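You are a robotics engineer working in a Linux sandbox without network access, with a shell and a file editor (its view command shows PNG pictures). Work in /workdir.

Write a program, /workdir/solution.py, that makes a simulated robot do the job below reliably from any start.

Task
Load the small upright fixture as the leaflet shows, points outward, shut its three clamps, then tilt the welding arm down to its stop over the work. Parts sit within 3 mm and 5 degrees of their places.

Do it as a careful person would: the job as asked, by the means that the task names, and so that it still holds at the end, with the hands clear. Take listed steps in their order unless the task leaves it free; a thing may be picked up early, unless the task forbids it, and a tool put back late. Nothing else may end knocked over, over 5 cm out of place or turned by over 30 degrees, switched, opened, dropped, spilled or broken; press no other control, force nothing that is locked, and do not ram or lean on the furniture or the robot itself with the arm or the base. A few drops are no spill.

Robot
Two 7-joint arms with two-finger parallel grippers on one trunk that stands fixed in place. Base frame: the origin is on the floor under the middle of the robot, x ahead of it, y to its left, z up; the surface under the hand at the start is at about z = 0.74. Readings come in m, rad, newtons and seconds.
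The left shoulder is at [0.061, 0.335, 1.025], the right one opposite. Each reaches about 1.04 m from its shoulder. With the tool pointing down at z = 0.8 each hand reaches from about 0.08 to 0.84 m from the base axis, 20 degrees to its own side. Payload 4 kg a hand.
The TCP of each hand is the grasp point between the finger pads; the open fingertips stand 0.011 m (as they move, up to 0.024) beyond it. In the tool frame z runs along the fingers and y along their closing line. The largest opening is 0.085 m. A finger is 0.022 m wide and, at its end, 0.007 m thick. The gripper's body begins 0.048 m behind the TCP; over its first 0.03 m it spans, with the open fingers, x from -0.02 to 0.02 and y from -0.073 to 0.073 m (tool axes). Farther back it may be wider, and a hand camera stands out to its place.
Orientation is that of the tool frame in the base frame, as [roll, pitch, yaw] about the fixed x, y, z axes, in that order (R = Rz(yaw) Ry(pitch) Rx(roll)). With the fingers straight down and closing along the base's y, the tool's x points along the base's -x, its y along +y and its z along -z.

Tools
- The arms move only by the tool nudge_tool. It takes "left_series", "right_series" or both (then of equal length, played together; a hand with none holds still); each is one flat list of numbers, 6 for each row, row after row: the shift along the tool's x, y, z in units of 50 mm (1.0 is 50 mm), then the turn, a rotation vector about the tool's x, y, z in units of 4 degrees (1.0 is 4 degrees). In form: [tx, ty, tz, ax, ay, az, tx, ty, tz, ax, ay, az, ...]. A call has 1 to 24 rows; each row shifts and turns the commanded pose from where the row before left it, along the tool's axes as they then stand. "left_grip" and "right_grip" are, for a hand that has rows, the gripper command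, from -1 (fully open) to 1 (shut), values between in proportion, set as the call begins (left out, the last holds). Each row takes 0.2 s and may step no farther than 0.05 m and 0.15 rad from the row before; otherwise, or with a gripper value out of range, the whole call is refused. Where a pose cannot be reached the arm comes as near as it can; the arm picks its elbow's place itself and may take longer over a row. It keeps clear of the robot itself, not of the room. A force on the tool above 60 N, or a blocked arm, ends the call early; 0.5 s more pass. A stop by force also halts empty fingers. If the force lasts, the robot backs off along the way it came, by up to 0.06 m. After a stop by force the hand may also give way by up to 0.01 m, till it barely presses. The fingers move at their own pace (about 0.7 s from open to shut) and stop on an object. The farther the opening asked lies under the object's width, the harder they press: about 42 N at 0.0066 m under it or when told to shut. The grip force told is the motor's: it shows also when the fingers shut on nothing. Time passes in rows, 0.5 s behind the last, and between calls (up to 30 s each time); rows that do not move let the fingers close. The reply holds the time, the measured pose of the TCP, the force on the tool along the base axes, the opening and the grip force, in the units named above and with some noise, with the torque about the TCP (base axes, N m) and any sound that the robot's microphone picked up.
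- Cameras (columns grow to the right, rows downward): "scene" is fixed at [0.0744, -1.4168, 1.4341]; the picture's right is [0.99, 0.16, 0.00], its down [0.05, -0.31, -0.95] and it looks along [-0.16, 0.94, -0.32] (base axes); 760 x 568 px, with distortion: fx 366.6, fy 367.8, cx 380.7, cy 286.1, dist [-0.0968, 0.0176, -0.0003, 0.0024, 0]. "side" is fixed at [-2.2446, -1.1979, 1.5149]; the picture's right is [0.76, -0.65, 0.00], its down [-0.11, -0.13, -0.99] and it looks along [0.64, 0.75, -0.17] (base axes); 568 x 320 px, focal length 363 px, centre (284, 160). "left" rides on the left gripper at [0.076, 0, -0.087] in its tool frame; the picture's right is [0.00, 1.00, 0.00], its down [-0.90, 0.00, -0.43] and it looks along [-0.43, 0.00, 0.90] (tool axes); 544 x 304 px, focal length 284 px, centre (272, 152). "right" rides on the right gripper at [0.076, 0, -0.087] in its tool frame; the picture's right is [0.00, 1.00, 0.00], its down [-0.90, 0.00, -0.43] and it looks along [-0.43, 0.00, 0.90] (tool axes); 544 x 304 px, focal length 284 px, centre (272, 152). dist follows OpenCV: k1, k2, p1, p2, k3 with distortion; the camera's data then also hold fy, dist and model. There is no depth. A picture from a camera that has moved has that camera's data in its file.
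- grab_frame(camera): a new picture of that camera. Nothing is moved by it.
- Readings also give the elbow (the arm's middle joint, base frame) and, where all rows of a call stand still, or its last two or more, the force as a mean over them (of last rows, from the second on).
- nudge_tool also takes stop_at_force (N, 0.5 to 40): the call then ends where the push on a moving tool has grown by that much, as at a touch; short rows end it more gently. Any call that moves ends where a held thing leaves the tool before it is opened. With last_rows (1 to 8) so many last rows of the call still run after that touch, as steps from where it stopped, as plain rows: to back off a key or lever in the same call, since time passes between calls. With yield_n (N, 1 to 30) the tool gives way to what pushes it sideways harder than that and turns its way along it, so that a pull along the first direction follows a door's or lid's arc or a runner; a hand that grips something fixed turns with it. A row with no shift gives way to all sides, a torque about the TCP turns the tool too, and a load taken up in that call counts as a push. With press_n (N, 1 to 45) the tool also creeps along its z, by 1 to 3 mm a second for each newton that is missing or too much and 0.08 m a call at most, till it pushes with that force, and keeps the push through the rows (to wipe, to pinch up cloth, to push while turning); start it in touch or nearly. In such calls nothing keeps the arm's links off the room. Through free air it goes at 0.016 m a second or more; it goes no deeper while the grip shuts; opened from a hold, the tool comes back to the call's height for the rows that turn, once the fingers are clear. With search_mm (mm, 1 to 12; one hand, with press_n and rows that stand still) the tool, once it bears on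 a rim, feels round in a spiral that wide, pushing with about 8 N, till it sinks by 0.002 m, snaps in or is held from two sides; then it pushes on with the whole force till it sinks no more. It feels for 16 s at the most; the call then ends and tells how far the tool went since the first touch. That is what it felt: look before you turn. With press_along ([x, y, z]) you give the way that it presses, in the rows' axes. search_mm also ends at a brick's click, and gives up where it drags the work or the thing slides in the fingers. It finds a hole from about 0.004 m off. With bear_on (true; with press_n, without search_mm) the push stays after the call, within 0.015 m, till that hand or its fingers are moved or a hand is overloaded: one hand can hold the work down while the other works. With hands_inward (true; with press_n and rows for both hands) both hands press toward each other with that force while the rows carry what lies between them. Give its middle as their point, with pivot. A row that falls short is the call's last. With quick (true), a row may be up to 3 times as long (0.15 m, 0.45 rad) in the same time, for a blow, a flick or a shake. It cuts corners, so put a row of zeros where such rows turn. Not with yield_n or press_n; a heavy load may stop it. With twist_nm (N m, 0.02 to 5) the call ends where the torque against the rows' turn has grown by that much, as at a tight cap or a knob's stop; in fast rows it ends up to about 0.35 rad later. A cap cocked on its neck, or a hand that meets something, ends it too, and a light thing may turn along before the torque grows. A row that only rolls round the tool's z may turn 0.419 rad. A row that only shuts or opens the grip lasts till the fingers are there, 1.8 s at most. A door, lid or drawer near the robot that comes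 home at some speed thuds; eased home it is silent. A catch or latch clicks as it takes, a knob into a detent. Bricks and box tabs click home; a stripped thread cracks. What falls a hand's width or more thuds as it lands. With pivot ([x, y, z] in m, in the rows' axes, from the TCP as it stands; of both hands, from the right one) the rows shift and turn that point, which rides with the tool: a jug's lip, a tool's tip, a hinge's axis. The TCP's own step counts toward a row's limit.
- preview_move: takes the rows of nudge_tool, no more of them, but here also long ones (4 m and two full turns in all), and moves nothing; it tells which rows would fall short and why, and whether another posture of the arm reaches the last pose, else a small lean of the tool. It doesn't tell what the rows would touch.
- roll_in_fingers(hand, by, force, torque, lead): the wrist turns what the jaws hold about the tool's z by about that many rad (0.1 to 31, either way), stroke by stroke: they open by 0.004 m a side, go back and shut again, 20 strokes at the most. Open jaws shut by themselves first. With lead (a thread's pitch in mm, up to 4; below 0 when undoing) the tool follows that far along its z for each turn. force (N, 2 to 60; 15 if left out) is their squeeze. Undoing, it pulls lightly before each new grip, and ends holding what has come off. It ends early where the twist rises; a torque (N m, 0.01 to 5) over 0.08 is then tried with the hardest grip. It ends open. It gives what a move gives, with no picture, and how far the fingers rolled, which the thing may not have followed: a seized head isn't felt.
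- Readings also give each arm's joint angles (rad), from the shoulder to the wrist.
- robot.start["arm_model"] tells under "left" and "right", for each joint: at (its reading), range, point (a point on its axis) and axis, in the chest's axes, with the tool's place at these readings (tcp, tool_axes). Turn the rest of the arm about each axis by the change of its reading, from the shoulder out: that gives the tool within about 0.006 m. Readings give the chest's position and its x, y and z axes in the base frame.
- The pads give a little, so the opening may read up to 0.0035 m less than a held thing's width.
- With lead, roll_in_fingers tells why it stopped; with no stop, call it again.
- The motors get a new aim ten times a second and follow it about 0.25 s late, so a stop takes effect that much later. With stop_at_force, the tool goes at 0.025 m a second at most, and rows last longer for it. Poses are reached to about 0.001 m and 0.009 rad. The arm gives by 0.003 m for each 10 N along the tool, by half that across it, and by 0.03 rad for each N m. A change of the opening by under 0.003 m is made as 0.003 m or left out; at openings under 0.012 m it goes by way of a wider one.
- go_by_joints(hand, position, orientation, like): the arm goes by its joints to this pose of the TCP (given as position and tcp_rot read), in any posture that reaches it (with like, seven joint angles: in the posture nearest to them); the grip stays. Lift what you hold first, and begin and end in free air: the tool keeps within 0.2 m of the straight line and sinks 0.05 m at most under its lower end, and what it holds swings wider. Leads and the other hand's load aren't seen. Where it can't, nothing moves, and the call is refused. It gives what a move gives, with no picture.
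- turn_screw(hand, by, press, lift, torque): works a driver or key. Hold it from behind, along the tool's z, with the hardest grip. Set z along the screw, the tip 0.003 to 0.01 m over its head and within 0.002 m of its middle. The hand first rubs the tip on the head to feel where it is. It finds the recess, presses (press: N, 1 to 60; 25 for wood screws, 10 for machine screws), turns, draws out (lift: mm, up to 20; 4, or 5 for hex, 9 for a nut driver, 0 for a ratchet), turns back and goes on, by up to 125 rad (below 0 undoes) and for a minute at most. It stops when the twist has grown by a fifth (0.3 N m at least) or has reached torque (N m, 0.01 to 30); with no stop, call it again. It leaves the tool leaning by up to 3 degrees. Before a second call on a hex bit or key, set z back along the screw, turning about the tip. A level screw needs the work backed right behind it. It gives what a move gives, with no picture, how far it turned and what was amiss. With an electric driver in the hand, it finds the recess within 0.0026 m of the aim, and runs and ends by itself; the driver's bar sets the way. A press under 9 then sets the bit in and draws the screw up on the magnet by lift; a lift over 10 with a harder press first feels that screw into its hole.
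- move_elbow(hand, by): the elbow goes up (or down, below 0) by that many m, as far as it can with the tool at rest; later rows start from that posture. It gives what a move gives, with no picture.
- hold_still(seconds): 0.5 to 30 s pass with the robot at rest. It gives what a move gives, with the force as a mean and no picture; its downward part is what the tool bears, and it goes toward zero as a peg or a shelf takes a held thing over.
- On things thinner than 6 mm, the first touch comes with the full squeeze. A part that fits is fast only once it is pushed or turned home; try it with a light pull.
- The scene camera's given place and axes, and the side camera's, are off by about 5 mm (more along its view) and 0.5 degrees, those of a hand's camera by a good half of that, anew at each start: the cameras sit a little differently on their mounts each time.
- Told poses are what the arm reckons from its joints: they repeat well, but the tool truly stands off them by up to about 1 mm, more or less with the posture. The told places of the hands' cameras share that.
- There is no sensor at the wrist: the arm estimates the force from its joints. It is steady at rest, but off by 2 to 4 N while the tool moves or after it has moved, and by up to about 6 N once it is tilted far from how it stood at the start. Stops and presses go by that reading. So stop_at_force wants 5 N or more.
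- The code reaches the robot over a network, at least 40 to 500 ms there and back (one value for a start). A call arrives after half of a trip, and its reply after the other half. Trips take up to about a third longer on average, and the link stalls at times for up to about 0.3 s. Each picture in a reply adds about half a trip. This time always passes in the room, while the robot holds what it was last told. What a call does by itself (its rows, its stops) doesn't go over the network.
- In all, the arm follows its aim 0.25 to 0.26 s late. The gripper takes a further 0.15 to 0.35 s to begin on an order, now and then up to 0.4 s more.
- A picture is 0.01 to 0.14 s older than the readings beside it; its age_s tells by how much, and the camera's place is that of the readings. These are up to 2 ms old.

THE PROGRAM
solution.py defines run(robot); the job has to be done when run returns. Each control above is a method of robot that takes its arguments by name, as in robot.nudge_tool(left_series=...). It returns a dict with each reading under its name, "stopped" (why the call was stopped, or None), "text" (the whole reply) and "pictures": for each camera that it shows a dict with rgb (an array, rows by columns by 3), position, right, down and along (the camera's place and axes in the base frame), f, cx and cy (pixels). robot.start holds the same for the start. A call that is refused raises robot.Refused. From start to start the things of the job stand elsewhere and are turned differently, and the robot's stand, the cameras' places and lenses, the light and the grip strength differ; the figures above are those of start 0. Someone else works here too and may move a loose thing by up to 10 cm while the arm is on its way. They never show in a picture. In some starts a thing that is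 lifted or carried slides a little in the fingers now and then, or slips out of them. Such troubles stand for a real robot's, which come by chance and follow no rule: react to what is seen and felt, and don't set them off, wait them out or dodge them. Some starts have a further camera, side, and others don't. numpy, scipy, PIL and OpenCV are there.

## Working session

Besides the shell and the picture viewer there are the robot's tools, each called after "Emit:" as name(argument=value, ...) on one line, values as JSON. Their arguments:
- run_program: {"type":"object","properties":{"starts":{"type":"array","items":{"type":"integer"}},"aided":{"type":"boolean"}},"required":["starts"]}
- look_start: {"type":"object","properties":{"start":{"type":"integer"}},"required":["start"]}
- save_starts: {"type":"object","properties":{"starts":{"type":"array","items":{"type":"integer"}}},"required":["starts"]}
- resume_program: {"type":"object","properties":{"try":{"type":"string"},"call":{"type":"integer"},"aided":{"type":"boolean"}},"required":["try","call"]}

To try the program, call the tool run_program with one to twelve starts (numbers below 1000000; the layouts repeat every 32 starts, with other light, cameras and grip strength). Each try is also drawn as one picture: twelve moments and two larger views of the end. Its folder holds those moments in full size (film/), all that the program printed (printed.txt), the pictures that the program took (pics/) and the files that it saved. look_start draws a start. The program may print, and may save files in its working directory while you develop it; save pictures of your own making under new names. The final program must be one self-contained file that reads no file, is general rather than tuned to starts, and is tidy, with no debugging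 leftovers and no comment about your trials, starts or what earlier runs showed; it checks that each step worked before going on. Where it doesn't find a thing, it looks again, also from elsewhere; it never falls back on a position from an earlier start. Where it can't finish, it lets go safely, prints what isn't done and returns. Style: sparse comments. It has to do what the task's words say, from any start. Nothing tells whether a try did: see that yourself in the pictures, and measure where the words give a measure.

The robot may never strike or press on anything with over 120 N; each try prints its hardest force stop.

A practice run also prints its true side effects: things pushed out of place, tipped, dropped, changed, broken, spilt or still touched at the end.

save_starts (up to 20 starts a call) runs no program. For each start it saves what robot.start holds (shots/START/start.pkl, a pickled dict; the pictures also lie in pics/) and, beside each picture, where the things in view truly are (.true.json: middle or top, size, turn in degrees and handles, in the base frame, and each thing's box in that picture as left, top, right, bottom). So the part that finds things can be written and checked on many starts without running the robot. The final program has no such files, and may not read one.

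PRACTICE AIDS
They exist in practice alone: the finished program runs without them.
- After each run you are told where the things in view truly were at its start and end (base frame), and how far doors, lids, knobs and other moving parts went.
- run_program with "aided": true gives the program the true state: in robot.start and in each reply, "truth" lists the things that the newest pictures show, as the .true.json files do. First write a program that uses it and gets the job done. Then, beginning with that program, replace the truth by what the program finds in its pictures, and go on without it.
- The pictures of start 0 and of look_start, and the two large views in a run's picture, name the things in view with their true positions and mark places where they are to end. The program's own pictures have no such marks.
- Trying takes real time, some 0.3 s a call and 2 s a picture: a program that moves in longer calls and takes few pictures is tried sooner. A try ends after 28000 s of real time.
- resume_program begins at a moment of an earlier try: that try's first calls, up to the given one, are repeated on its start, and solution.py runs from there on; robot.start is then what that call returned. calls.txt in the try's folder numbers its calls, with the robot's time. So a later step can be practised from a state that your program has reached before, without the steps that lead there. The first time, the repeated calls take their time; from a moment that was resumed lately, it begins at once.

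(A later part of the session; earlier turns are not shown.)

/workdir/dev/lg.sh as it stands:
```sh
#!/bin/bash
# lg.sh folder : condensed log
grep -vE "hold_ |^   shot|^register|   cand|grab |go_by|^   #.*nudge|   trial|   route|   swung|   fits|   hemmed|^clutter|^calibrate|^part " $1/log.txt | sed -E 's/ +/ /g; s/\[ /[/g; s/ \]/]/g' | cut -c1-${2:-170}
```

Emit:
run_program(starts=[4,6,17,18,19,20,21,32,34,35], aided=true)

```text
start 4: the program ran to its end; ended at 1098 s after 498 calls; force stops 0; side effects: none; picture: runs/016_start4/film.png
truly, at the start (base frame, m): spigot foot middle [0.606, -0.154, 0.751], turned 120.0 degrees; pointed upright middle [0.362, 0.179, 0.752], turned -90.0 degrees; spigot foot middle [0.301, -0.263, 0.751], turned -168.0 degrees; pointed upright middle [0.372, 0.245, 0.752], turned -99.0 degrees; short cross tube middle [0.5, 0.133, 0.75], turned 102.0 degrees; left fixture clamp plunger middle [0.386, 0.073, 0.892], slid to 0.0121 (shut -0.001, open 0.014); left fixture clamp lever middle [0.345, 0.089, 0.892], turned to 98.0 degrees (shut 0.0, open 98.0); right fixture clamp plunger middle [0.386, -0.163, 0.892], slid to 0.0121 (shut -0.001, open 0.014); right fixture clamp lever middle [0.345, -0.179, 0.892], turned to 98.0 degrees (shut 0.0, open 98.0); welding arm middle [0.509, -0.037, 0.932], turned to 0.0 degrees (shut 0.0, open 50.0); middle fixture clamp lever middle [0.326, -0.045, 0.862], turned to 98.0 degrees (shut 0.0, open 98.0); middle fixture clamp plunger middle [0.342, -0.045, 0.822], slid to 0.0121 (shut -0.001, open 0.014); star nut middle [0.485, 0.33, 0.751], turned -90.0 degrees; clamp bridge middle [0.365, 0.338, 0.748], turned -90.0 degrees; star nut middle [0.485, 0.395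, 0.751], turned -90.0 degrees; clamp bridge middle [0.365, 0.395, 0.748], turned -90.0 degrees
truly, at the end (base frame, m): spigot foot middle [0.385, 0.03, 0.781], turned 90.0 degrees; pointed upright middle [0.385, -0.12, 0.869], turned 90.0 degrees; spigot foot middle [0.385, -0.12, 0.781], turned -90.0 degrees; pointed upright middle [0.385, 0.03, 0.869], turned -90.0 degrees; short cross tube middle [0.382, -0.046, 0.82], turned 90.0 degrees
truly, parts that move: left fixture clamp plunger slides from -1 (shut) to 14 (open) mm: 12.1 at the start, 0 to 12.1 on the way, 0 at the end; left fixture clamp lever turns from 0 (shut) to 98 (open) degrees: 98 at the start, -0 to 98 on the way, -0 at the end; right fixture clamp plunger slides from -1 (shut) to 14 (open) mm: 12.1 at the start, 0 to 12.1 on the way, 0 at the end; right fixture clamp lever turns from 0 (shut) to 98 (open) degrees: 98 at the start, -0 to 98 on the way, -0 at the end; welding arm turns from 0 (shut) to 50 (open) degrees: 0 at the start, 0 to 50 on the way, 50 at the end; middle fixture clamp lever turns from 0 (shut) to 98 (open) degrees: 98 at the start, -0 to 98 on the way, -0 at the end; middle fixture clamp plunger slides from -1 (shut) to 14 (open) mm: 12.1 at the start, 0 to 12.1 on the way, 0 at the end
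load the right upright: the upright is not where it was
load the right upright: the upright is not where it was
load the right upright: the upright slipped out
The fixture is loaded and clamped, the welding arm is down.

start 6: the program ran to its end; ended at 779 s after 357 calls; force stops 0; side effects: none; picture: runs/016_start6/film.png
truly, at the start (base frame, m): spigot foot middle [0.622, -0.158, 0.751], turned 115.0 degrees; pointed upright middle [0.48, 0.215, 0.752], turned -99.0 degrees; spigot foot middle [0.385, -0.1, 0.751], turned 46.0 degrees; pointed upright middle [0.453, 0.319, 0.752], turned -104.0 degrees; short cross tube middle [0.387, 0.097, 0.75], turned 127.0 degrees; left fixture clamp lever middle [0.445, 0.139, 0.892], turned to 98.0 degrees (shut 0.0, open 98.0); left fixture clamp plunger middle [0.486, 0.123, 0.892], slid to 0.0121 (shut -0.001, open 0.014); right fixture clamp lever middle [0.445, -0.129, 0.892], turned to 98.0 degrees (shut 0.0, open 98.0); right fixture clamp plunger middle [0.486, -0.113, 0.892], slid to 0.0121 (shut -0.001, open 0.014); welding arm middle [0.609, 0.013, 0.932], turned to 0.0 degrees (shut 0.0, open 50.0); middle fixture clamp lever middle [0.426, 0.005, 0.862], turned to 98.0 degrees (shut 0.0, open 98.0); middle fixture clamp plunger middle [0.442, 0.005, 0.822], slid to 0.0121 (shut -0.001, open 0.014); clamp bridge middle [0.465, 0.388, 0.748], turned -90.0 degrees; star nut middle [0.585, 0.38, 0.751], turned -90.0 degrees; clamp bridge middle [0.465, 0.445, 0.748], turned -90.0 degrees; star nut middle [0.585, 0.445, 0.751], turned -90.0 degrees
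truly, at the end (base frame, m): spigot foot middle [0.485, 0.08, 0.781], turned 0.0 degrees; pointed upright middle [0.485, -0.07, 0.869], turned 90.0 degrees; spigot foot middle [0.485, -0.07, 0.781], turned 0.0 degrees; pointed upright middle [0.485, 0.08, 0.868], turned -90.0 degrees; short cross tube middle [0.482, 0.005, 0.82], turned 90.0 degrees
truly, parts that move: left fixture clamp lever turns from 0 (shut) to 98 (open) degrees: 98 at the start, -0 to 98 on the way, -0 at the end; left fixture clamp plunger slides from -1 (shut) to 14 (open) mm: 12.1 at the start, 0 to 12.1 on the way, 0 at the end; right fixture clamp lever turns from 0 (shut) to 98 (open) degrees: 98 at the start, -0 to 98 on the way, -0 at the end; right fixture clamp plunger slides from -1 (shut) to 14 (open) mm: 12.1 at the start, 0 to 12.1 on the way, 0 at the end; welding arm turns from 0 (shut) to 50 (open) degrees: 0 at the start, 0 to 50 on the way, 50 at the end; middle fixture clamp lever turns from 0 (shut) to 98 (open) degrees: 98 at the start, -0 to 98 on the way, -0 at the end; middle fixture clamp plunger slides from -1 (shut) to 14 (open) mm: 12.1 at the start, 0 to 12.2 on the way, 0 at the end
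The fixture is loaded and clamped, the welding arm is down.

start 17: the program ran to its end; ended at 1073 s after 495 calls; force stops 0; side effects: none; picture: runs/016_start17/film.png
truly, at the start (base frame, m): spigot foot middle [0.429, -0.237, 0.751], turned 160.0 degrees; pointed upright middle [0.543, 0.16, 0.752], turned -84.0 degrees; spigot foot middle [0.686, -0.286, 0.751], turned -19.0 degrees; pointed upright middle [0.629, 0.245, 0.752], turned -93.0 degrees; short cross tube middle [0.41, 0.05, 0.75], turned 91.0 degrees; right fixture clamp lever middle [0.495, -0.179, 0.892], turned to 98.0 degrees (shut 0.0, open 98.0); right fixture clamp plunger middle [0.536, -0.162, 0.892], slid to 0.0121 (shut -0.001, open 0.014); left fixture clamp lever middle [0.495, 0.089, 0.892], turned to 98.0 degrees (shut 0.0, open 98.0); middle fixture clamp lever middle [0.476, -0.045, 0.862], turned to 98.0 degrees (shut 0.0, open 98.0); left fixture clamp plunger middle [0.536, 0.073, 0.892], slid to 0.0121 (shut -0.001, open 0.014); middle fixture clamp plunger middle [0.492, -0.045, 0.822], slid to 0.0121 (shut -0.001, open 0.014); welding arm middle [0.659, -0.037, 0.932], turned to 0.0 degrees (shut 0.0, open 50.0)
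truly, at the end (base frame, m): spigot foot middle [0.535, -0.12, 0.781], turned -180.0 degrees; pointed upright middle [0.534, -0.12, 0.869], turned 90.0 degrees; spigot foot middle [0.535, 0.031, 0.781], turned 0.0 degrees; pointed upright middle [0.535, 0.03, 0.869], turned -90.0 degrees; short cross tube middle [0.532, -0.046, 0.82], turned 90.0 degrees
truly, parts that move: right fixture clamp lever turns from 0 (shut) to 98 (open) degrees: 98 at the start, -0 to 98 on the way, -0 at the end; right fixture clamp plunger slides from -1 (shut) to 14 (open) mm: 12.1 at the start, 0 to 12.1 on the way, 0 at the end; left fixture clamp lever turns from 0 (shut) to 98 (open) degrees: 98 at the start, -0 to 98 on the way, -0 at the end; middle fixture clamp lever turns from 0 (shut) to 98 (open) degrees: 98 at the start, -0 to 98 on the way, -0 at the end; left fixture clamp plunger slides from -1 (shut) to 14 (open) mm: 12.1 at the start, 0 to 12.1 on the way, 0 at the end; middle fixture clamp plunger slides from -1 (shut) to 14 (open) mm: 12.1 at the start, 0 to 12.1 on the way, 0 at the end; welding arm turns from 0 (shut) to 50 (open) degrees: 0 at the start, 0 to 50 on the way, 50 at the end
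load the right upright: the upright is not where it was
The fixture is loaded and clamped, the welding arm is down.

start 18: the program ran to its end; ended at 1177 s after 508 calls; force stops 0; side effects: none; picture: runs/016_start18/film.png
truly, at the start (base frame, m): spigot foot middle [0.695, -0.544, 0.751], turned -105.0 degrees; pointed upright middle [0.605, -0.134, 0.752], turned -76.0 degrees; spigot foot middle [0.477, -0.533, 0.751], turned 23.0 degrees; pointed upright middle [0.602, -0.037, 0.752], turned -85.0 degrees; short cross tube middle [0.483, -0.34, 0.75], turned -114.0 degrees; left fixture clamp lever middle [0.545, -0.211, 0.892], turned to 98.0 degrees (shut 0.0, open 98.0); left fixture clamp plunger middle [0.586, -0.227, 0.892], slid to 0.0121 (shut -0.001, open 0.014); right fixture clamp lever middle [0.545, -0.479, 0.892], turned to 98.0 degrees (shut 0.0, open 98.0); right fixture clamp plunger middle [0.586, -0.463, 0.892], slid to 0.0121 (shut -0.001, open 0.014); middle fixture clamp lever middle [0.526, -0.345, 0.862], turned to 98.0 degrees (shut 0.0, open 98.0); clamp bridge middle [0.565, 0.038, 0.748], turned -90.0 degrees; middle fixture clamp plunger middle [0.542, -0.345, 0.822], slid to 0.0121 (shut -0.001, open 0.014); welding arm middle [0.709, -0.337, 0.932], turned to 0.0 degrees (shut 0.0, open 50.0); clamp bridge middle [0.565, 0.095, 0.748], turned -90.0 degrees; star nut middle [0.685, 0.03, 0.751], turned -90.0 degrees; star nut middle [0.685, 0.095, 0.751], turned -90.0 degrees
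truly, at the end (base frame, m): spigot foot middle [0.585, -0.27, 0.781], turned -90.0 degrees; pointed upright middle [0.584, -0.42, 0.869], turned 90.0 degrees; spigot foot middle [0.585, -0.42, 0.781], turned 0.0 degrees; pointed upright middle [0.585, -0.27, 0.868], turned -90.0 degrees; short cross tube middle [0.582, -0.346, 0.82], turned 90.0 degrees
truly, parts that move: left fixture clamp lever turns from 0 (shut) to 98 (open) degrees: 98 at the start, -0 to 98 on the way, -0 at the end; left fixture clamp plunger slides from -1 (shut) to 14 (open) mm: 12.1 at the start, 0 to 12.1 on the way, 0 at the end; right fixture clamp lever turns from 0 (shut) to 98 (open) degrees: 98 at the start, -0 to 98 on the way, -0 at the end; right fixture clamp plunger slides from -1 (shut) to 14 (open) mm: 12.1 at the start, 0 to 12.1 on the way, 0 at the end; middle fixture clamp lever turns from 0 (shut) to 98 (open) degrees: 98 at the start, -0 to 98 on the way, -0 at the end; middle fixture clamp plunger slides from -1 (shut) to 14 (open) mm: 12.1 at the start, 0 to 12.1 on the way, 0 at the end; welding arm turns from 0 (shut) to 50 (open) degrees: 0 at the start, 0 to 50 on the way, 50 at the end
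load the left foot: the foot slipped out
load the left foot: the fingers met something
load the cross tube: stopped in row 11 (right hand): the force on the tool changed by as much as was asked; the commanded pose now lies on the row's line, as far along as the tool got
load the cross tube: stopped in row 2 (right hand): the force on the tool changed by as much as was asked; the commanded pose now lies on the row's line, as far along as the tool got
The fixture is loaded and clamped, the welding arm is down.

start 19: the program ran to its end; ended at 1066 s after 455 calls; force stops 0; side effects: none; picture: runs/016_start19/film.png
truly, at the start (base frame, m): spigot foot middle [0.431, -0.248, 0.751], turned -125.0 degrees; pointed upright middle [0.504, 0.12, 0.752], turned -78.0 degrees; spigot foot middle [0.646, -0.313, 0.751], turned 20.0 degrees; pointed upright middle [0.565, 0.206, 0.752], turned -81.0 degrees; short cross tube middle [0.422, -0.121, 0.75], turned 106.0 degrees; right fixture clamp lever middle [0.495, -0.229, 0.892], turned to 98.0 degrees (shut 0.0, open 98.0); right fixture clamp plunger middle [0.536, -0.212, 0.892], slid to 0.0121 (shut -0.001, open 0.014); middle fixture clamp lever middle [0.476, -0.095, 0.862], turned to 98.0 degrees (shut 0.0, open 98.0); left fixture clamp lever middle [0.495, 0.039, 0.892], turned to 98.0 degrees (shut 0.0, open 98.0); left fixture clamp plunger middle [0.536, 0.023, 0.892], slid to 0.0121 (shut -0.001, open 0.014); middle fixture clamp plunger middle [0.492, -0.095, 0.822], slid to 0.0121 (shut -0.001, open 0.014); welding arm middle [0.659, -0.087, 0.932], turned to 0.0 degrees (shut 0.0, open 50.0)
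truly, at the end (base frame, m): spigot foot middle [0.535, -0.17, 0.781], turned -90.0 degrees; pointed upright middle [0.535, -0.17, 0.869], turned 90.0 degrees; spigot foot middle [0.535, -0.019, 0.781], turned 0.0 degrees; pointed upright middle [0.535, -0.019, 0.869], turned -90.0 degrees; short cross tube middle [0.532, -0.096, 0.82], turned 90.0 degrees
truly, parts that move: right fixture clamp lever turns from 0 (shut) to 98 (open) degrees: 98 at the start, -0 to 98 on the way, -0 at the end; right fixture clamp plunger slides from -1 (shut) to 14 (open) mm: 12.1 at the start, 0 to 12.1 on the way, 0 at the end; middle fixture clamp lever turns from 0 (shut) to 98 (open) degrees: 98 at the start, -0 to 98 on the way, -0 at the end; left fixture clamp lever turns from 0 (shut) to 98 (open) degrees: 98 at the start, -0 to 98 on the way, -0 at the end; left fixture clamp plunger slides from -1 (shut) to 14 (open) mm: 12.1 at the start, 0 to 12.1 on the way, 0 at the end; middle fixture clamp plunger slides from -1 (shut) to 14 (open) mm: 12.1 at the start, 0 to 12.1 on the way, 0 at the end; welding arm turns from 0 (shut) to 50 (open) degrees: 0 at the start, 0 to 50 on the way, 50 at the end
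load the left upright: the upright slipped out
The fixture is loaded and clamped, the welding arm is down.

start 20: the program ran to its end; ended at 825 s after 406 calls; force stops 0; side effects: none; picture: runs/016_start20/film.png
truly, at the start (base frame, m): spigot foot middle [0.749, -0.245, 0.751], turned 120.0 degrees; pointed upright middle [0.555, 0.192, 0.752], turned -93.0 degrees; spigot foot middle [0.485, -0.287, 0.751], turned -21.0 degrees; pointed upright middle [0.567, 0.25, 0.752], turned -85.0 degrees; short cross tube middle [0.498, 0.039, 0.75], turned -106.0 degrees; left fixture clamp lever middle [0.545, 0.089, 0.892], turned to 98.0 degrees (shut 0.0, open 98.0); right fixture clamp lever middle [0.545, -0.179, 0.892], turned to 98.0 degrees (shut 0.0, open 98.0); left fixture clamp plunger middle [0.586, 0.073, 0.892], slid to 0.0121 (shut -0.001, open 0.014); right fixture clamp plunger middle [0.586, -0.163, 0.892], slid to 0.0121 (shut -0.001, open 0.014); middle fixture clamp lever middle [0.526, -0.045, 0.862], turned to 98.0 degrees (shut 0.0, open 98.0); middle fixture clamp plunger middle [0.542, -0.045, 0.822], slid to 0.0121 (shut -0.001, open 0.014); welding arm middle [0.709, -0.037, 0.932], turned to 0.0 degrees (shut 0.0, open 50.0); clamp bridge middle [0.565, 0.338, 0.748], turned -90.0 degrees
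truly, at the end (base frame, m): pointed upright middle [0.585, -0.12, 0.869], turned 90.0 degrees; spigot foot middle [0.585, -0.12, 0.781], turned 0.0 degrees; pointed upright middle [0.585, 0.03, 0.869], turned -90.0 degrees; short cross tube middle [0.582, -0.046, 0.82], turned -90.0 degrees
truly, parts that move: left fixture clamp lever turns from 0 (shut) to 98 (open) degrees: 98 at the start, -0 to 98 on the way, -0 at the end; right fixture clamp lever turns from 0 (shut) to 98 (open) degrees: 98 at the start, -0 to 98 on the way, -0 at the end; left fixture clamp plunger slides from -1 (shut) to 14 (open) mm: 12.1 at the start, 0 to 12.1 on the way, 0 at the end; right fixture clamp plunger slides from -1 (shut) to 14 (open) mm: 12.1 at the start, 0 to 12.1 on the way, 0 at the end; middle fixture clamp lever turns from 0 (shut) to 98 (open) degrees: 98 at the start, -0 to 98 on the way, -0 at the end; middle fixture clamp plunger slides from -1 (shut) to 14 (open) mm: 12.1 at the start, 0 to 12.1 on the way, 0 at the end; welding arm turns from 0 (shut) to 50 (open) degrees: 0 at the start, 0 to 50 on the way, 50 at the end
The fixture is loaded and clamped, the welding arm is down.

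start 21: the program ran to its end; ended at 817 s after 404 calls; force stops 0; side effects: none; picture: runs/016_start21/film.png
truly, at the start (base frame, m): spigot foot middle [0.426, -0.327, 0.751], turned -144.0 degrees; pointed upright middle [0.465, 0.126, 0.752], turned -90.0 degrees; spigot foot middle [0.583, -0.31, 0.751], turned 67.0 degrees; pointed upright middle [0.44, 0.19, 0.752], turned -96.0 degrees; short cross tube middle [0.374, -0.04, 0.75], turned -66.0 degrees; right fixture clamp lever middle [0.445, -0.229, 0.892], turned to 98.0 degrees (shut 0.0, open 98.0); left fixture clamp lever middle [0.445, 0.039, 0.892], turned to 98.0 degrees (shut 0.0, open 98.0); right fixture clamp plunger middle [0.486, -0.212, 0.892], slid to 0.0121 (shut -0.001, open 0.014); left fixture clamp plunger middle [0.486, 0.023, 0.892], slid to 0.0121 (shut -0.001, open 0.014); middle fixture clamp lever middle [0.426, -0.095, 0.862], turned to 98.0 degrees (shut 0.0, open 98.0); welding arm middle [0.609, -0.087, 0.932], turned to 0.0 degrees (shut 0.0, open 50.0); middle fixture clamp plunger middle [0.442, -0.095, 0.822], slid to 0.0121 (shut -0.001, open 0.014); clamp bridge middle [0.465, 0.288, 0.748], turned -90.0 degrees; star nut middle [0.585, 0.28, 0.751], turned -90.0 degrees; clamp bridge middle [0.465, 0.345, 0.748], turned -90.0 degrees
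truly, at the end (base frame, m): spigot foot middle [0.485, -0.17, 0.781], turned -90.0 degrees; pointed upright middle [0.485, -0.17, 0.868], turned 90.0 degrees; spigot foot middle [0.485, -0.019, 0.781], turned 90.0 degrees; pointed upright middle [0.485, -0.02, 0.869], turned -90.0 degrees; short cross tube middle [0.482, -0.094, 0.82], turned -90.0 degrees
truly, parts that move: right fixture clamp lever turns from 0 (shut) to 98 (open) degrees: 98 at the start, -0 to 98 on the way, -0 at the end; left fixture clamp lever turns from 0 (shut) to 98 (open) degrees: 98 at the start, -0 to 98 on the way, -0 at the end; right fixture clamp plunger slides from -1 (shut) to 14 (open) mm: 12.1 at the start, 0 to 12.1 on the way, 0 at the end; left fixture clamp plunger slides from -1 (shut) to 14 (open) mm: 12.1 at the start, 0 to 12.1 on the way, 0 at the end; middle fixture clamp lever turns from 0 (shut) to 98 (open) degrees: 98 at the start, -0 to 98 on the way, -0 at the end; welding arm turns from 0 (shut) to 50 (open) degrees: 0 at the start, 0 to 50 on the way, 50 at the end; middle fixture clamp plunger slides from -1 (shut) to 14 (open) mm: 12.1 at the start, 0 to 12.1 on the way, 0 at the end
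The fixture is loaded and clamped, the welding arm is down.

start 32: the program ran to its end; ended at 1266 s after 585 calls; force stops 0; side effects: none; picture: runs/016_start32/film.png
truly, at the start (base frame, m): spigot foot middle [0.288, -0.319, 0.751], turned -101.0 degrees; pointed upright middle [0.374, 0.133, 0.752], turned -88.0 degrees; spigot foot middle [0.536, -0.324, 0.751], turned 168.0 degrees; pointed upright middle [0.381, 0.19, 0.752], turned -92.0 degrees; short cross tube middle [0.31, -0.179, 0.75], turned -90.0 degrees; welding arm middle [0.509, -0.087, 0.932], turned to 0.0 degrees (shut 0.0, open 50.0); left fixture clamp plunger middle [0.386, 0.023, 0.892], slid to 0.0121 (shut -0.001, open 0.014); right fixture clamp lever middle [0.345, -0.229, 0.892], turned to 98.0 degrees (shut 0.0, open 98.0); right fixture clamp plunger middle [0.386, -0.212, 0.892], slid to 0.0121 (shut -0.001, open 0.014); leaflet middle [0.74, -0.098, 1.013], turned -90.0 degrees; left fixture clamp lever middle [0.345, 0.039, 0.892], turned to 98.0 degrees (shut 0.0, open 98.0); middle fixture clamp lever middle [0.326, -0.095, 0.862], turned to 98.0 degrees (shut 0.0, open 98.0); middle fixture clamp plunger middle [0.342, -0.095, 0.822], slid to 0.0121 (shut -0.001, open 0.014); star nut middle [0.485, 0.28, 0.751], turned -90.0 degrees; star nut middle [0.485, 0.345, 0.751], turned -90.0 degrees
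truly, at the end (base frame, m): spigot foot middle [0.385, -0.17, 0.781], turned -90.0 degrees; pointed upright middle [0.384, -0.17, 0.869], turned 90.0 degrees; spigot foot middle [0.385, -0.019, 0.781], turned 90.0 degrees; pointed upright middle [0.385, -0.02, 0.869], turned -90.0 degrees; short cross tube middle [0.382, -0.095, 0.82], turned -90.0 degrees; locating peg middle [0.305, 0.735, 0.772], turned -90.0 degrees; locating peg middle [0.353, 0.735, 0.772], turned -90.0 degrees
truly, parts that move: welding arm turns from 0 (shut) to 50 (open) degrees: 0 at the start, 0 to 50 on the way, 50 at the end; left fixture clamp plunger slides from -1 (shut) to 14 (open) mm: 12.1 at the start, 0 to 12.1 on the way, 0 at the end; right fixture clamp lever turns from 0 (shut) to 98 (open) degrees: 98 at the start, -0 to 98 on the way, -0 at the end; right fixture clamp plunger slides from -1 (shut) to 14 (open) mm: 12.1 at the start, 0 to 12.1 on the way, 0 at the end; left fixture clamp lever turns from 0 (shut) to 98 (open) degrees: 98 at the start, -0 to 98 on the way, -0 at the end; middle fixture clamp lever turns from 0 (shut) to 98 (open) degrees: 98 at the start, -0 to 98 on the way, -0 at the end; middle fixture clamp plunger slides from -1 (shut) to 14 (open) mm: 12.1 at the start, 0 to 12.1 on the way, 0 at the end
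load the right upright: nothing bears the part
load the right upright: nothing bears the part
load the right upright: nothing bears the part
load the right upright: nothing bears the part
load the right upright: nothing bears the part
load the left upright: the upright slipped out
The fixture is loaded and clamped, the welding arm is down.

start 34: the program ran to its end; ended at 920 s after 443 calls; force stops 0; side effects: none; picture: runs/016_start34/film.png
truly, at the start (base frame, m): spigot foot middle [0.658, -0.472, 0.751], turned 41.0 degrees; pointed upright middle [0.624, -0.187, 0.752], turned -95.0 degrees; spigot foot middle [0.493, -0.618, 0.751], turned -136.0 degrees; pointed upright middle [0.55, -0.114, 0.752], turned -99.0 degrees; short cross tube middle [0.431, -0.392, 0.75], turned 92.0 degrees; right fixture clamp lever middle [0.496, -0.529, 0.892], turned to 98.0 degrees (shut 0.0, open 98.0); right fixture clamp plunger middle [0.536, -0.512, 0.892], slid to 0.0121 (shut -0.001, open 0.014); middle fixture clamp lever middle [0.476, -0.395, 0.862], turned to 98.0 degrees (shut 0.0, open 98.0); welding arm middle [0.659, -0.387, 0.932], turned to 0.0 degrees (shut 0.0, open 50.0); middle fixture clamp plunger middle [0.493, -0.395, 0.822], slid to 0.0121 (shut -0.001, open 0.014); left fixture clamp plunger middle [0.536, -0.277, 0.892], slid to 0.0121 (shut -0.001, open 0.014); left fixture clamp lever middle [0.495, -0.261, 0.892], turned to 98.0 degrees (shut 0.0, open 98.0); clamp bridge middle [0.515, -0.012, 0.748], turned -90.0 degrees; clamp bridge middle [0.515, 0.045, 0.748], turned -90.0 degrees
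truly, at the end (base frame, m): spigot foot middle [0.535, -0.32, 0.781], turned 0.0 degrees; pointed upright middle [0.534, -0.47, 0.869], turned 90.0 degrees; spigot foot middle [0.535, -0.47, 0.781], turned -180.0 degrees; pointed upright middle [0.534, -0.32, 0.868], turned -90.0 degrees; short cross tube middle [0.532, -0.395, 0.82], turned 90.0 degrees; right fixture clamp lever middle [0.521, -0.581, 0.892], turned to -0.0 degrees (shut 0.0, open 98.0)
truly, parts that move: right fixture clamp lever turns from 0 (shut) to 98 (open) degrees: 98 at the start, -0 to 98 on the way, -0 at the end; right fixture clamp plunger slides from -1 (shut) to 14 (open) mm: 12.1 at the start, 0 to 12.1 on the way, 0 at the end; middle fixture clamp lever turns from 0 (shut) to 98 (open) degrees: 98 at the start, -0 to 98 on the way, -0 at the end; welding arm turns from 0 (shut) to 50 (open) degrees: 0 at the start, 0 to 50 on the way, 50 at the end; middle fixture clamp plunger slides from -1 (shut) to 14 (open) mm: 12.1 at the start, 0 to 12.1 on the way, 0 at the end; left fixture clamp plunger slides from -1 (shut) to 14 (open) mm: 12.1 at the start, 0 to 12.1 on the way, 0 at the end; left fixture clamp lever turns from 0 (shut) to 98 (open) degrees: 98 at the start, -0 to 98 on the way, -0 at the end
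load the left upright: the upright is not where it was
The fixture is loaded and clamped, the welding arm is down.

start 35: the program ran to its end; ended at 911 s after 430 calls; force stops 0; side effects: none; picture: runs/016_start35/film.png
truly, at the start (base frame, m): spigot foot middle [0.354, -0.252, 0.751], turned 50.0 degrees; pointed upright middle [0.398, 0.162, 0.752], turned -87.0 degrees; spigot foot middle [0.578, -0.215, 0.751], turned -45.0 degrees; pointed upright middle [0.444, 0.241, 0.752], turned -98.0 degrees; short cross tube middle [0.324, -0.004, 0.75], turned 82.0 degrees; right fixture clamp lever middle [0.395, -0.179, 0.892], turned to 98.0 degrees (shut 0.0, open 98.0); right fixture clamp plunger middle [0.436, -0.162, 0.892], slid to 0.0121 (shut -0.001, open 0.014); left fixture clamp lever middle [0.395, 0.089, 0.892], turned to 98.0 degrees (shut 0.0, open 98.0); left fixture clamp plunger middle [0.436, 0.073, 0.892], slid to 0.0121 (shut -0.001, open 0.014); welding arm middle [0.559, -0.037, 0.932], turned to 0.0 degrees (shut 0.0, open 50.0); middle fixture clamp lever middle [0.376, -0.045, 0.862], turned to 98.0 degrees (shut 0.0, open 98.0); middle fixture clamp plunger middle [0.392, -0.045, 0.822], slid to 0.0121 (shut -0.001, open 0.014); clamp bridge middle [0.415, 0.338, 0.748], turned -90.0 degrees; star nut middle [0.535, 0.33, 0.751], turned -90.0 degrees; leaflet middle [0.794, -0.045, 1.013], turned -90.0 degrees; clamp bridge middle [0.415, 0.395, 0.748], turned -90.0 degrees
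truly, at the end (base frame, m): spigot foot middle [0.435, -0.12, 0.781], turned 90.0 degrees; pointed upright middle [0.434, -0.12, 0.869], turned 90.0 degrees; spigot foot middle [0.435, 0.031, 0.781], turned 90.0 degrees; pointed upright middle [0.434, 0.03, 0.869], turned -90.0 degrees; short cross tube middle [0.432, -0.046, 0.82], turned 90.0 degrees
truly, parts that move: right fixture clamp lever turns from 0 (shut) to 98 (open) degrees: 98 at the start, -0 to 98 on the way, -0 at the end; right fixture clamp plunger slides from -1 (shut) to 14 (open) mm: 12.1 at the start, 0 to 12.1 on the way, 0 at the end; left fixture clamp lever turns from 0 (shut) to 98 (open) degrees: 98 at the start, -0 to 98 on the way, -0 at the end; left fixture clamp plunger slides from -1 (shut) to 14 (open) mm: 12.1 at the start, 0 to 12.1 on the way, 0 at the end; welding arm turns from 0 (shut) to 50 (open) degrees: 0 at the start, 0 to 50 on the way, 50 at the end; middle fixture clamp lever turns from 0 (shut) to 98 (open) degrees: 98 at the start, -0 to 98 on the way, -0 at the end; middle fixture clamp plunger slides from -1 (shut) to 14 (open) mm: 12.1 at the start, 0 to 12.1 on the way, 0 at the end
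load the right foot: the foot is not where it was
load the left foot: the foot slipped out
load the left foot: the foot slipped out
The fixture is loaded and clamped, the welding arm is down.
```

```bash
cd /workdir && bash dev/lg.sh runs/016_start32 190 | awk '/SETBACK/{c++} {print}' | grep -n "" | sed -n '/PICK right upright/,$p' | head -120
```

```text
50:PICK right upright left None 0 [-74.8 -101.8 33.9] [-0. 15. 89.5] [-84. -220. 10.] [-0. -0. 180.]
51: searched 926
52:locate cross tube [0.78 0.47 -0.05 0. 0.05 -0.1] 0.78 59 [15, 15, 16, 15, 16, 15, 16, -10, 17, 16, -8] [-75.4 -84.4 9.9] [-0. 0.1 179.4] ERR [-0.4 -0.4 -0.1 -0.6 0.]
53: searched 453
54:locate cross tube [-0.49 -1.37 -0. -0.07 -0.01 0.4] 0.98 31 [15, 15, 15, 15, 15, 13, 5, 15, -5, 15, 6] [-74.9 -83.1 9.9] [-0.1 0.1 179.8] ERR [0.1 0.9 -0.1 -0.2 0.]
55:hold [0.54 -0.04 0.29] [-2.28 0. -0.04] ERR [-0.5 0.4 0.5 -0.1 0.]
56:PUT right upright left None 0 [-74.8 -101.8 33.9] [-0. 15. 89.5] [-84. -220. 10.] [-0. -0. 180.]
57:hold [0. -0.07 0.14] [-0.66 0. -0.03] ERR [-1.4 0.4 1.1 -0. 3.]
58:lowered to -0.3
59: searched 572
60: searched 477
61: searched 69
62: chain 35 [('left', array([140., 196., 0.]), 5.4), ('left', array([-0., -76., 35.]), 6.3)]
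63:PICK right upright left None 0 [12.9 229.8 28.1] [-0. 27.9 1.6] [140. 196. 0.] [-0. -0. -90.]
64:locate upright [0.04 -0.21 0.05 0.28 -0.02 -0.21] 0.71 77 [15, 15, 15, 14, 13, 16, 10, 14, 12, 13, 16] [-103. 226.3 11.9] [-66.6 89.8 -65.3] ERR [-0.1 0.4 0.1 -0.6 90.]
65: searched 491
66:locate upright [-0.01 0.15 0. 0.1 0.01 -0.01] 0.53 23 [0, 0, 0, 1, -1, -1, -1, -1, -2, 0, 1] [-103. 226.4 11.9] [-70.8 89.8 -69.5] ERR [-7.1 -56.6 0. 3.2 90.]
67:hold [-0.12 0.21 0.2] [0.06 -0.17 -0.03] ERR [-7.6 -55.8 14.4 3.2 90.]
68:PUT right upright left None 0 [12.9 229.8 28.1] [-0. 27.9 1.6] [140. 196. 0.] [-0. -0. -90.]
69:hold [-0.5 -0.19 0.88] [-0.11 -0.58 0.03] ERR [1.6 -0.9 -66.8 -0.5 1.]
70:SETBACK nothing bears the part
71: searched 482
72: searched 324
73: chain 24 [('left', array([172., 260., 0.]), 4.9), ('left', array([-0., -76., 35.]), 6.5)]
74:PUT right upright left None 0 [139.3 213.4 92.4] [0.4 -61.1 -90.4] [172. 260. 0.] [-0. -0. -90.]
75:hold [-0.32 -0.15 0.57] [-0.05 -0.15 0.02] ERR [2.2 -0.9 -57.2 -0. 1.]
76:SETBACK nothing bears the part
77: searched 464
78: searched 477
79: searched 502
80: chain 43 [('left', array([172., 260., 0.]), 6.9), ('left', array([-0., -76., 35.]), 6.9)]
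81:PUT right upright left None 0 [171.3 277.2 81.9] [0.3 -60.7 -90.5] [172. 260. 0.] [-0. -0. -60.]
82:hold [0.03 -0.09 -0.07] [-0.02 0.03 0.01] ERR [1.3 -1.1 -47.1 -1.1 1.]
83:SETBACK nothing bears the part
84: searched 572
85: searched 581
86: searched 216
87: chain 32 [('left', array([140., 196., 0.]), 5.0), ('left', array([-0., -76., 35.]), 6.7)]
88:PUT right upright left None 0 [163.2 274.3 72.7] [0.2 -61. -60.2] [140. 196. 0.] [-0. -0. -90.]
89:hold [-0.25 0.06 0.47] [-0.05 -0.35 -0.] ERR [1.7 -1.1 -36.9 -0.6 1.]
90:SETBACK nothing bears the part
91: searched 482
92: searched 297
93: chain 26 [('left', array([172., 260., 0.]), 5.2), ('left', array([-0., -76., 35.]), 6.5)]
94:PUT right upright left None 0 [139.5 213.5 62.6] [-0. -60.7 -89.9] [172. 260. 0.] [-0. -0. -90.]
95:hold [-0.09 -0.03 0.28] [0.04 0. 0.01] ERR [1.6 -1.8 -26.8 -0.1 1.]
96:SETBACK nothing bears the part
97: searched 477
98: searched 478
99: searched 502
100: searched 468
101: searched 528
102: chain 128 [('left', array([-84., 212., 0.]), 12.9), ('left', array([-0., -76., 35.]), 5.3)]
103:PUT right upright left None 0 [172.3 277.1 52.2] [0.2 -60.9 -90.1] [-84. 212. 0.] [-0. -0. -150.]
104:hold [0.91 -0.08 0.27] [-0.04 0.19 0.01] ERR [-0.8 -0.8 -17.1 -0.2 1.]
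105:lowered to -9.78
106: searched 502
107: chain 10 [('left', array([-0., -76., 35.]), 5.4)]
108:PICK right upright left right upright 0 [-89.5 208.2 161.6] [-0. -0. 30.] [-0.3 -75.9 34.8] [-0. -0. 180.]
109:locate upright [-4.71 -2.1 -0. -0.17 0.01 3.57] 0.7 57 [4, 12, 6, 8, 10, 7, 5, 2, 7, 0, 2] [-81.2 215.3 -0.] [-0.2 0. -146.4] ERR [-0.1 1.1 -0.1 3.6 0.]
110: searched 453
111:locate upright [-0.78 1.14 -0.06 -0.03 0.04 -1.69] 0.69 53 [7, 3, 9, 10, 4, -1, -6, -4, -4, 1, -4] [-80. 214.8 -0.1] [-0.2 0. -148.1] ERR [1.2 0.5 -0.2 1.9 0.]
112:hold [0.49 0.04 0.4] [-0.15 -0.37 -0.01] ERR [0.8 0.6 -1. -0.1 0.]
113:PUT right upright left right upright 0 [-89.5 208.2 161.6] [-0. -0. 30.] [-0.3 -75.9 34.8] [-0. -0. 180.]
114:hold [0.26 -0.02 -0.43] [-0.07 0.12 -0.01] ERR [0. 0.8 -0.1 0.4 0.]
115:hold [-0.13 -0.03 0.15] [0.01 -0.11 -0.03] ERR [0.2 0.1 -0. -0.2 0.]
116:lowered to 1.17
117:locate upright [-0.11 -0.79 0. 0.32 0.15 3.87] 0.82 44 [7, 8, 14, 11, 8, 4, 5, 6, 8, 5, 7] [-0.3 -75.8 34.8] [0.3 0.1 -176.1] ERR [0.4 0.8 -1.3 3.9 0.]
118:slot right upright [-0.59 -0.05 0.] 3.8899011540279345
119: searched 152
120: searched 27
121: chain 29 [('left', array([-20., 276., 0.]), 4.1), ('left', array([-0., 76., 35.]), 5.0)]
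122:PICK left upright left None 0 [19.4 284.6 28.2] [-0. -27.9 177.7] [-20. 276. 0.] [-0. -0. -90.]
123: searched 481
124:locate upright [-0.14 1.33 0.84 0.37 0.08 0.02] 0.79 62 [16, 17, 17, 13, 16, 13, 18, 18, 16, 15, 15] [-95.7 290.5 12.2] [104.9 90. 102.2] ERR [0.1 1.3 0.2 -0.6 90.]
125: searched 1353
126:locate upright [-0.47 -1.55 0.28 -0.43 0.33 0.03] 0.8 69 [20, 20, 20, 18, 21, 6, 18, -11, 3, 2, 6] [-95.5 288.9 12.6] [170.4 89.7 168.2] ERR [0.4 0.4 0.1 -0.2 90.]
127:hold [0. -0.12 0.1] [0.1 -0.06 0.09] ERR [1.5 0.1 -0.5 -0.1 90.]
128:PUT left upright left None 0 [19.4 284.6 28.2] [-0. -27.9 177.7] [-20. 276. 0.] [-0. -0. -90.]
129:hold [0.14 0.01 -0.22] [-0.06 -0.12 0.07] ERR [1.1 0.3 0.9 0.2 0.]
130:lowered to 1.49
131: searched 152
132: chain 10 [('left', array([-0., 76., 35.]), 4.7)]
133:PICK left upright left left upright 0 [-19.9 282.5 161.6] [-0. -0. -90.] [-0.3 75.9 34.8] [-0. -0. 0.]
134:locate upright [-0.09 -0.13 0.02 0.02 0.06 -0.07] 0.87 63 [20, 23, 2, 11, 6, 3, 6, 23, 6, 2, 2] [-20. 276.6 0.] [0. 0.1 -90.1] ERR [1. -0.5 -0.1 -0.1 0.]
135: searched 675
136:locate upright [0.09 -0.09 -0. -0.04 0.08 -0.74] 0.85 59 [20, 14, 21, 0, 1, 3, 2, -7, 1, -7, 0] [-20.1 276.5 0.] [-0. 0.1 -90.8] ERR [0.9 -0.8 -0.1 -0.8 0.]
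137:hold [0.49 -0.01 -0.2] [0.08 0.29 -0.02] ERR [1. -1.2 -0.6 -0.7 0.]
138:PUT left upright left left upright 0 [-19.9 282.5 161.6] [-0. -0. -90.] [-0.3 75.9 34.8] [-0. -0. 0.]
139:SETBACK the upright slipped out
140: searched 1269
141: searched 145
142: searched 964
143: searched 940
144: searched 136
145: searched 495
146: chain 72 [('right', array([140., 180., 0.]), 10.2), ('right', array([-0., 76., 35.]), 5.0)]
147:PICK left upright right None 0 [-145.6 199.3 26.1] [-0. -0. 28.2] [140. 180. 0.] [-0. -0. 60.]
148:locate upright [-0.29 0.14 -0.66 0.07 0.15 0.01] 0.94 49 [21, 12, 21, 11, 12, 11, 21, 17, 6, 21, 14] [-52.6 249.4 12.6] [90.1 -0. -61.7] ERR [-0.5 -0.2 0.5 54.3 90.]
149: searched 612
150:locate upright [1.33 0.01 0.75 0. -0.3 0.02] 0.96 31 [13, 14, 10, 14, 8, 14, 8, 6, 9, 12, 9] [-52.7 247.9 12.6] [90.1 -0.1 -62.] ERR [-0.8 -1.3 0.5 54. 90.]
151:hold [-0.2 0.26 0.69] [0.33 -0.1 0.06] ERR [-0.3 -0.7 -1.3 -28.3 90.]
152:PUT left upright right None 0 [-145.6 199.3 26.1] [-0. -0. 28.2] [140. 180. 0.] [-0. -0. 60.]
153:hold [-0.01 -0.2 -0.86] [-0.48 -0.02 -0.03] ERR [0.7 -0.8 0.1 -0.1 1.]
154:lowered to 0.88
155: searched 128
156: chain 10 [('right', array([-0., 76., 35.]), 5.2)]
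157:PICK left upright right left upright 0 [137.9 174.8 161.6] [-0. -0. 60.] [-0.3 75.9 34.8] [-0. -0. 0.]
158:locate upright [-0.46 0.83 0.01 0.04 0.12 -0.18] 0.96 53 [24, 24, 20, 25, 17, 7, 23, 25, 12, 25, 5] [139.9 180. 0.] [0. 0.1 59.8] ERR [0.1 -0.8 -0.1 -1.2 0.]
159: searched 261
160:locate upright [0.46 -0.24 0.02 0.01 0.02 0.26] 0.94 59 [26, 26, 13, 3, 8, 4, 0, 5, 11, -2, 3] [140.3 180.3 0.] [0. 0.1 60.1] ERR [0.5 -0.5 -0.1 -0.9 0.]
161:hold [-0.43 -0.05 0.24] [-0.12 0.02 0.02] ERR [1.2 -0.2 -0.2 -0.1 0.]
162:PUT left upright right left upright 0 [137.9 174.8 161.6] [-0. -0. 60.] [-0.3 75.9 34.8] [-0. -0. 0.]
163:hold [0. -0.01 -0.17] [-0.04 0.03 0.] ERR [-0.1 -1. -0. -0.7 0.]
164:hold [0.69 -0. -0.49] [0. 0.83 -0.04] ERR [-1.2 -0.9 0.1 -0.1 0.]
165:lowered to 1.82
166:locate upright [0.58 0.06 0.11 -0.06 -0.3 3.68] 0.89 33 [11, 8, 11, 10, 12, 8, 13, 6, 13, 12, 10] [0.2 75.9 34.9] [-0.1 -0.3 3.7] ERR [-0.3 -0. -1.2 3.7 0.]
167:slot left upright [-0.32 0.76 0.11] 3.6904729434828383
168: searched 493
169: searched 521
```

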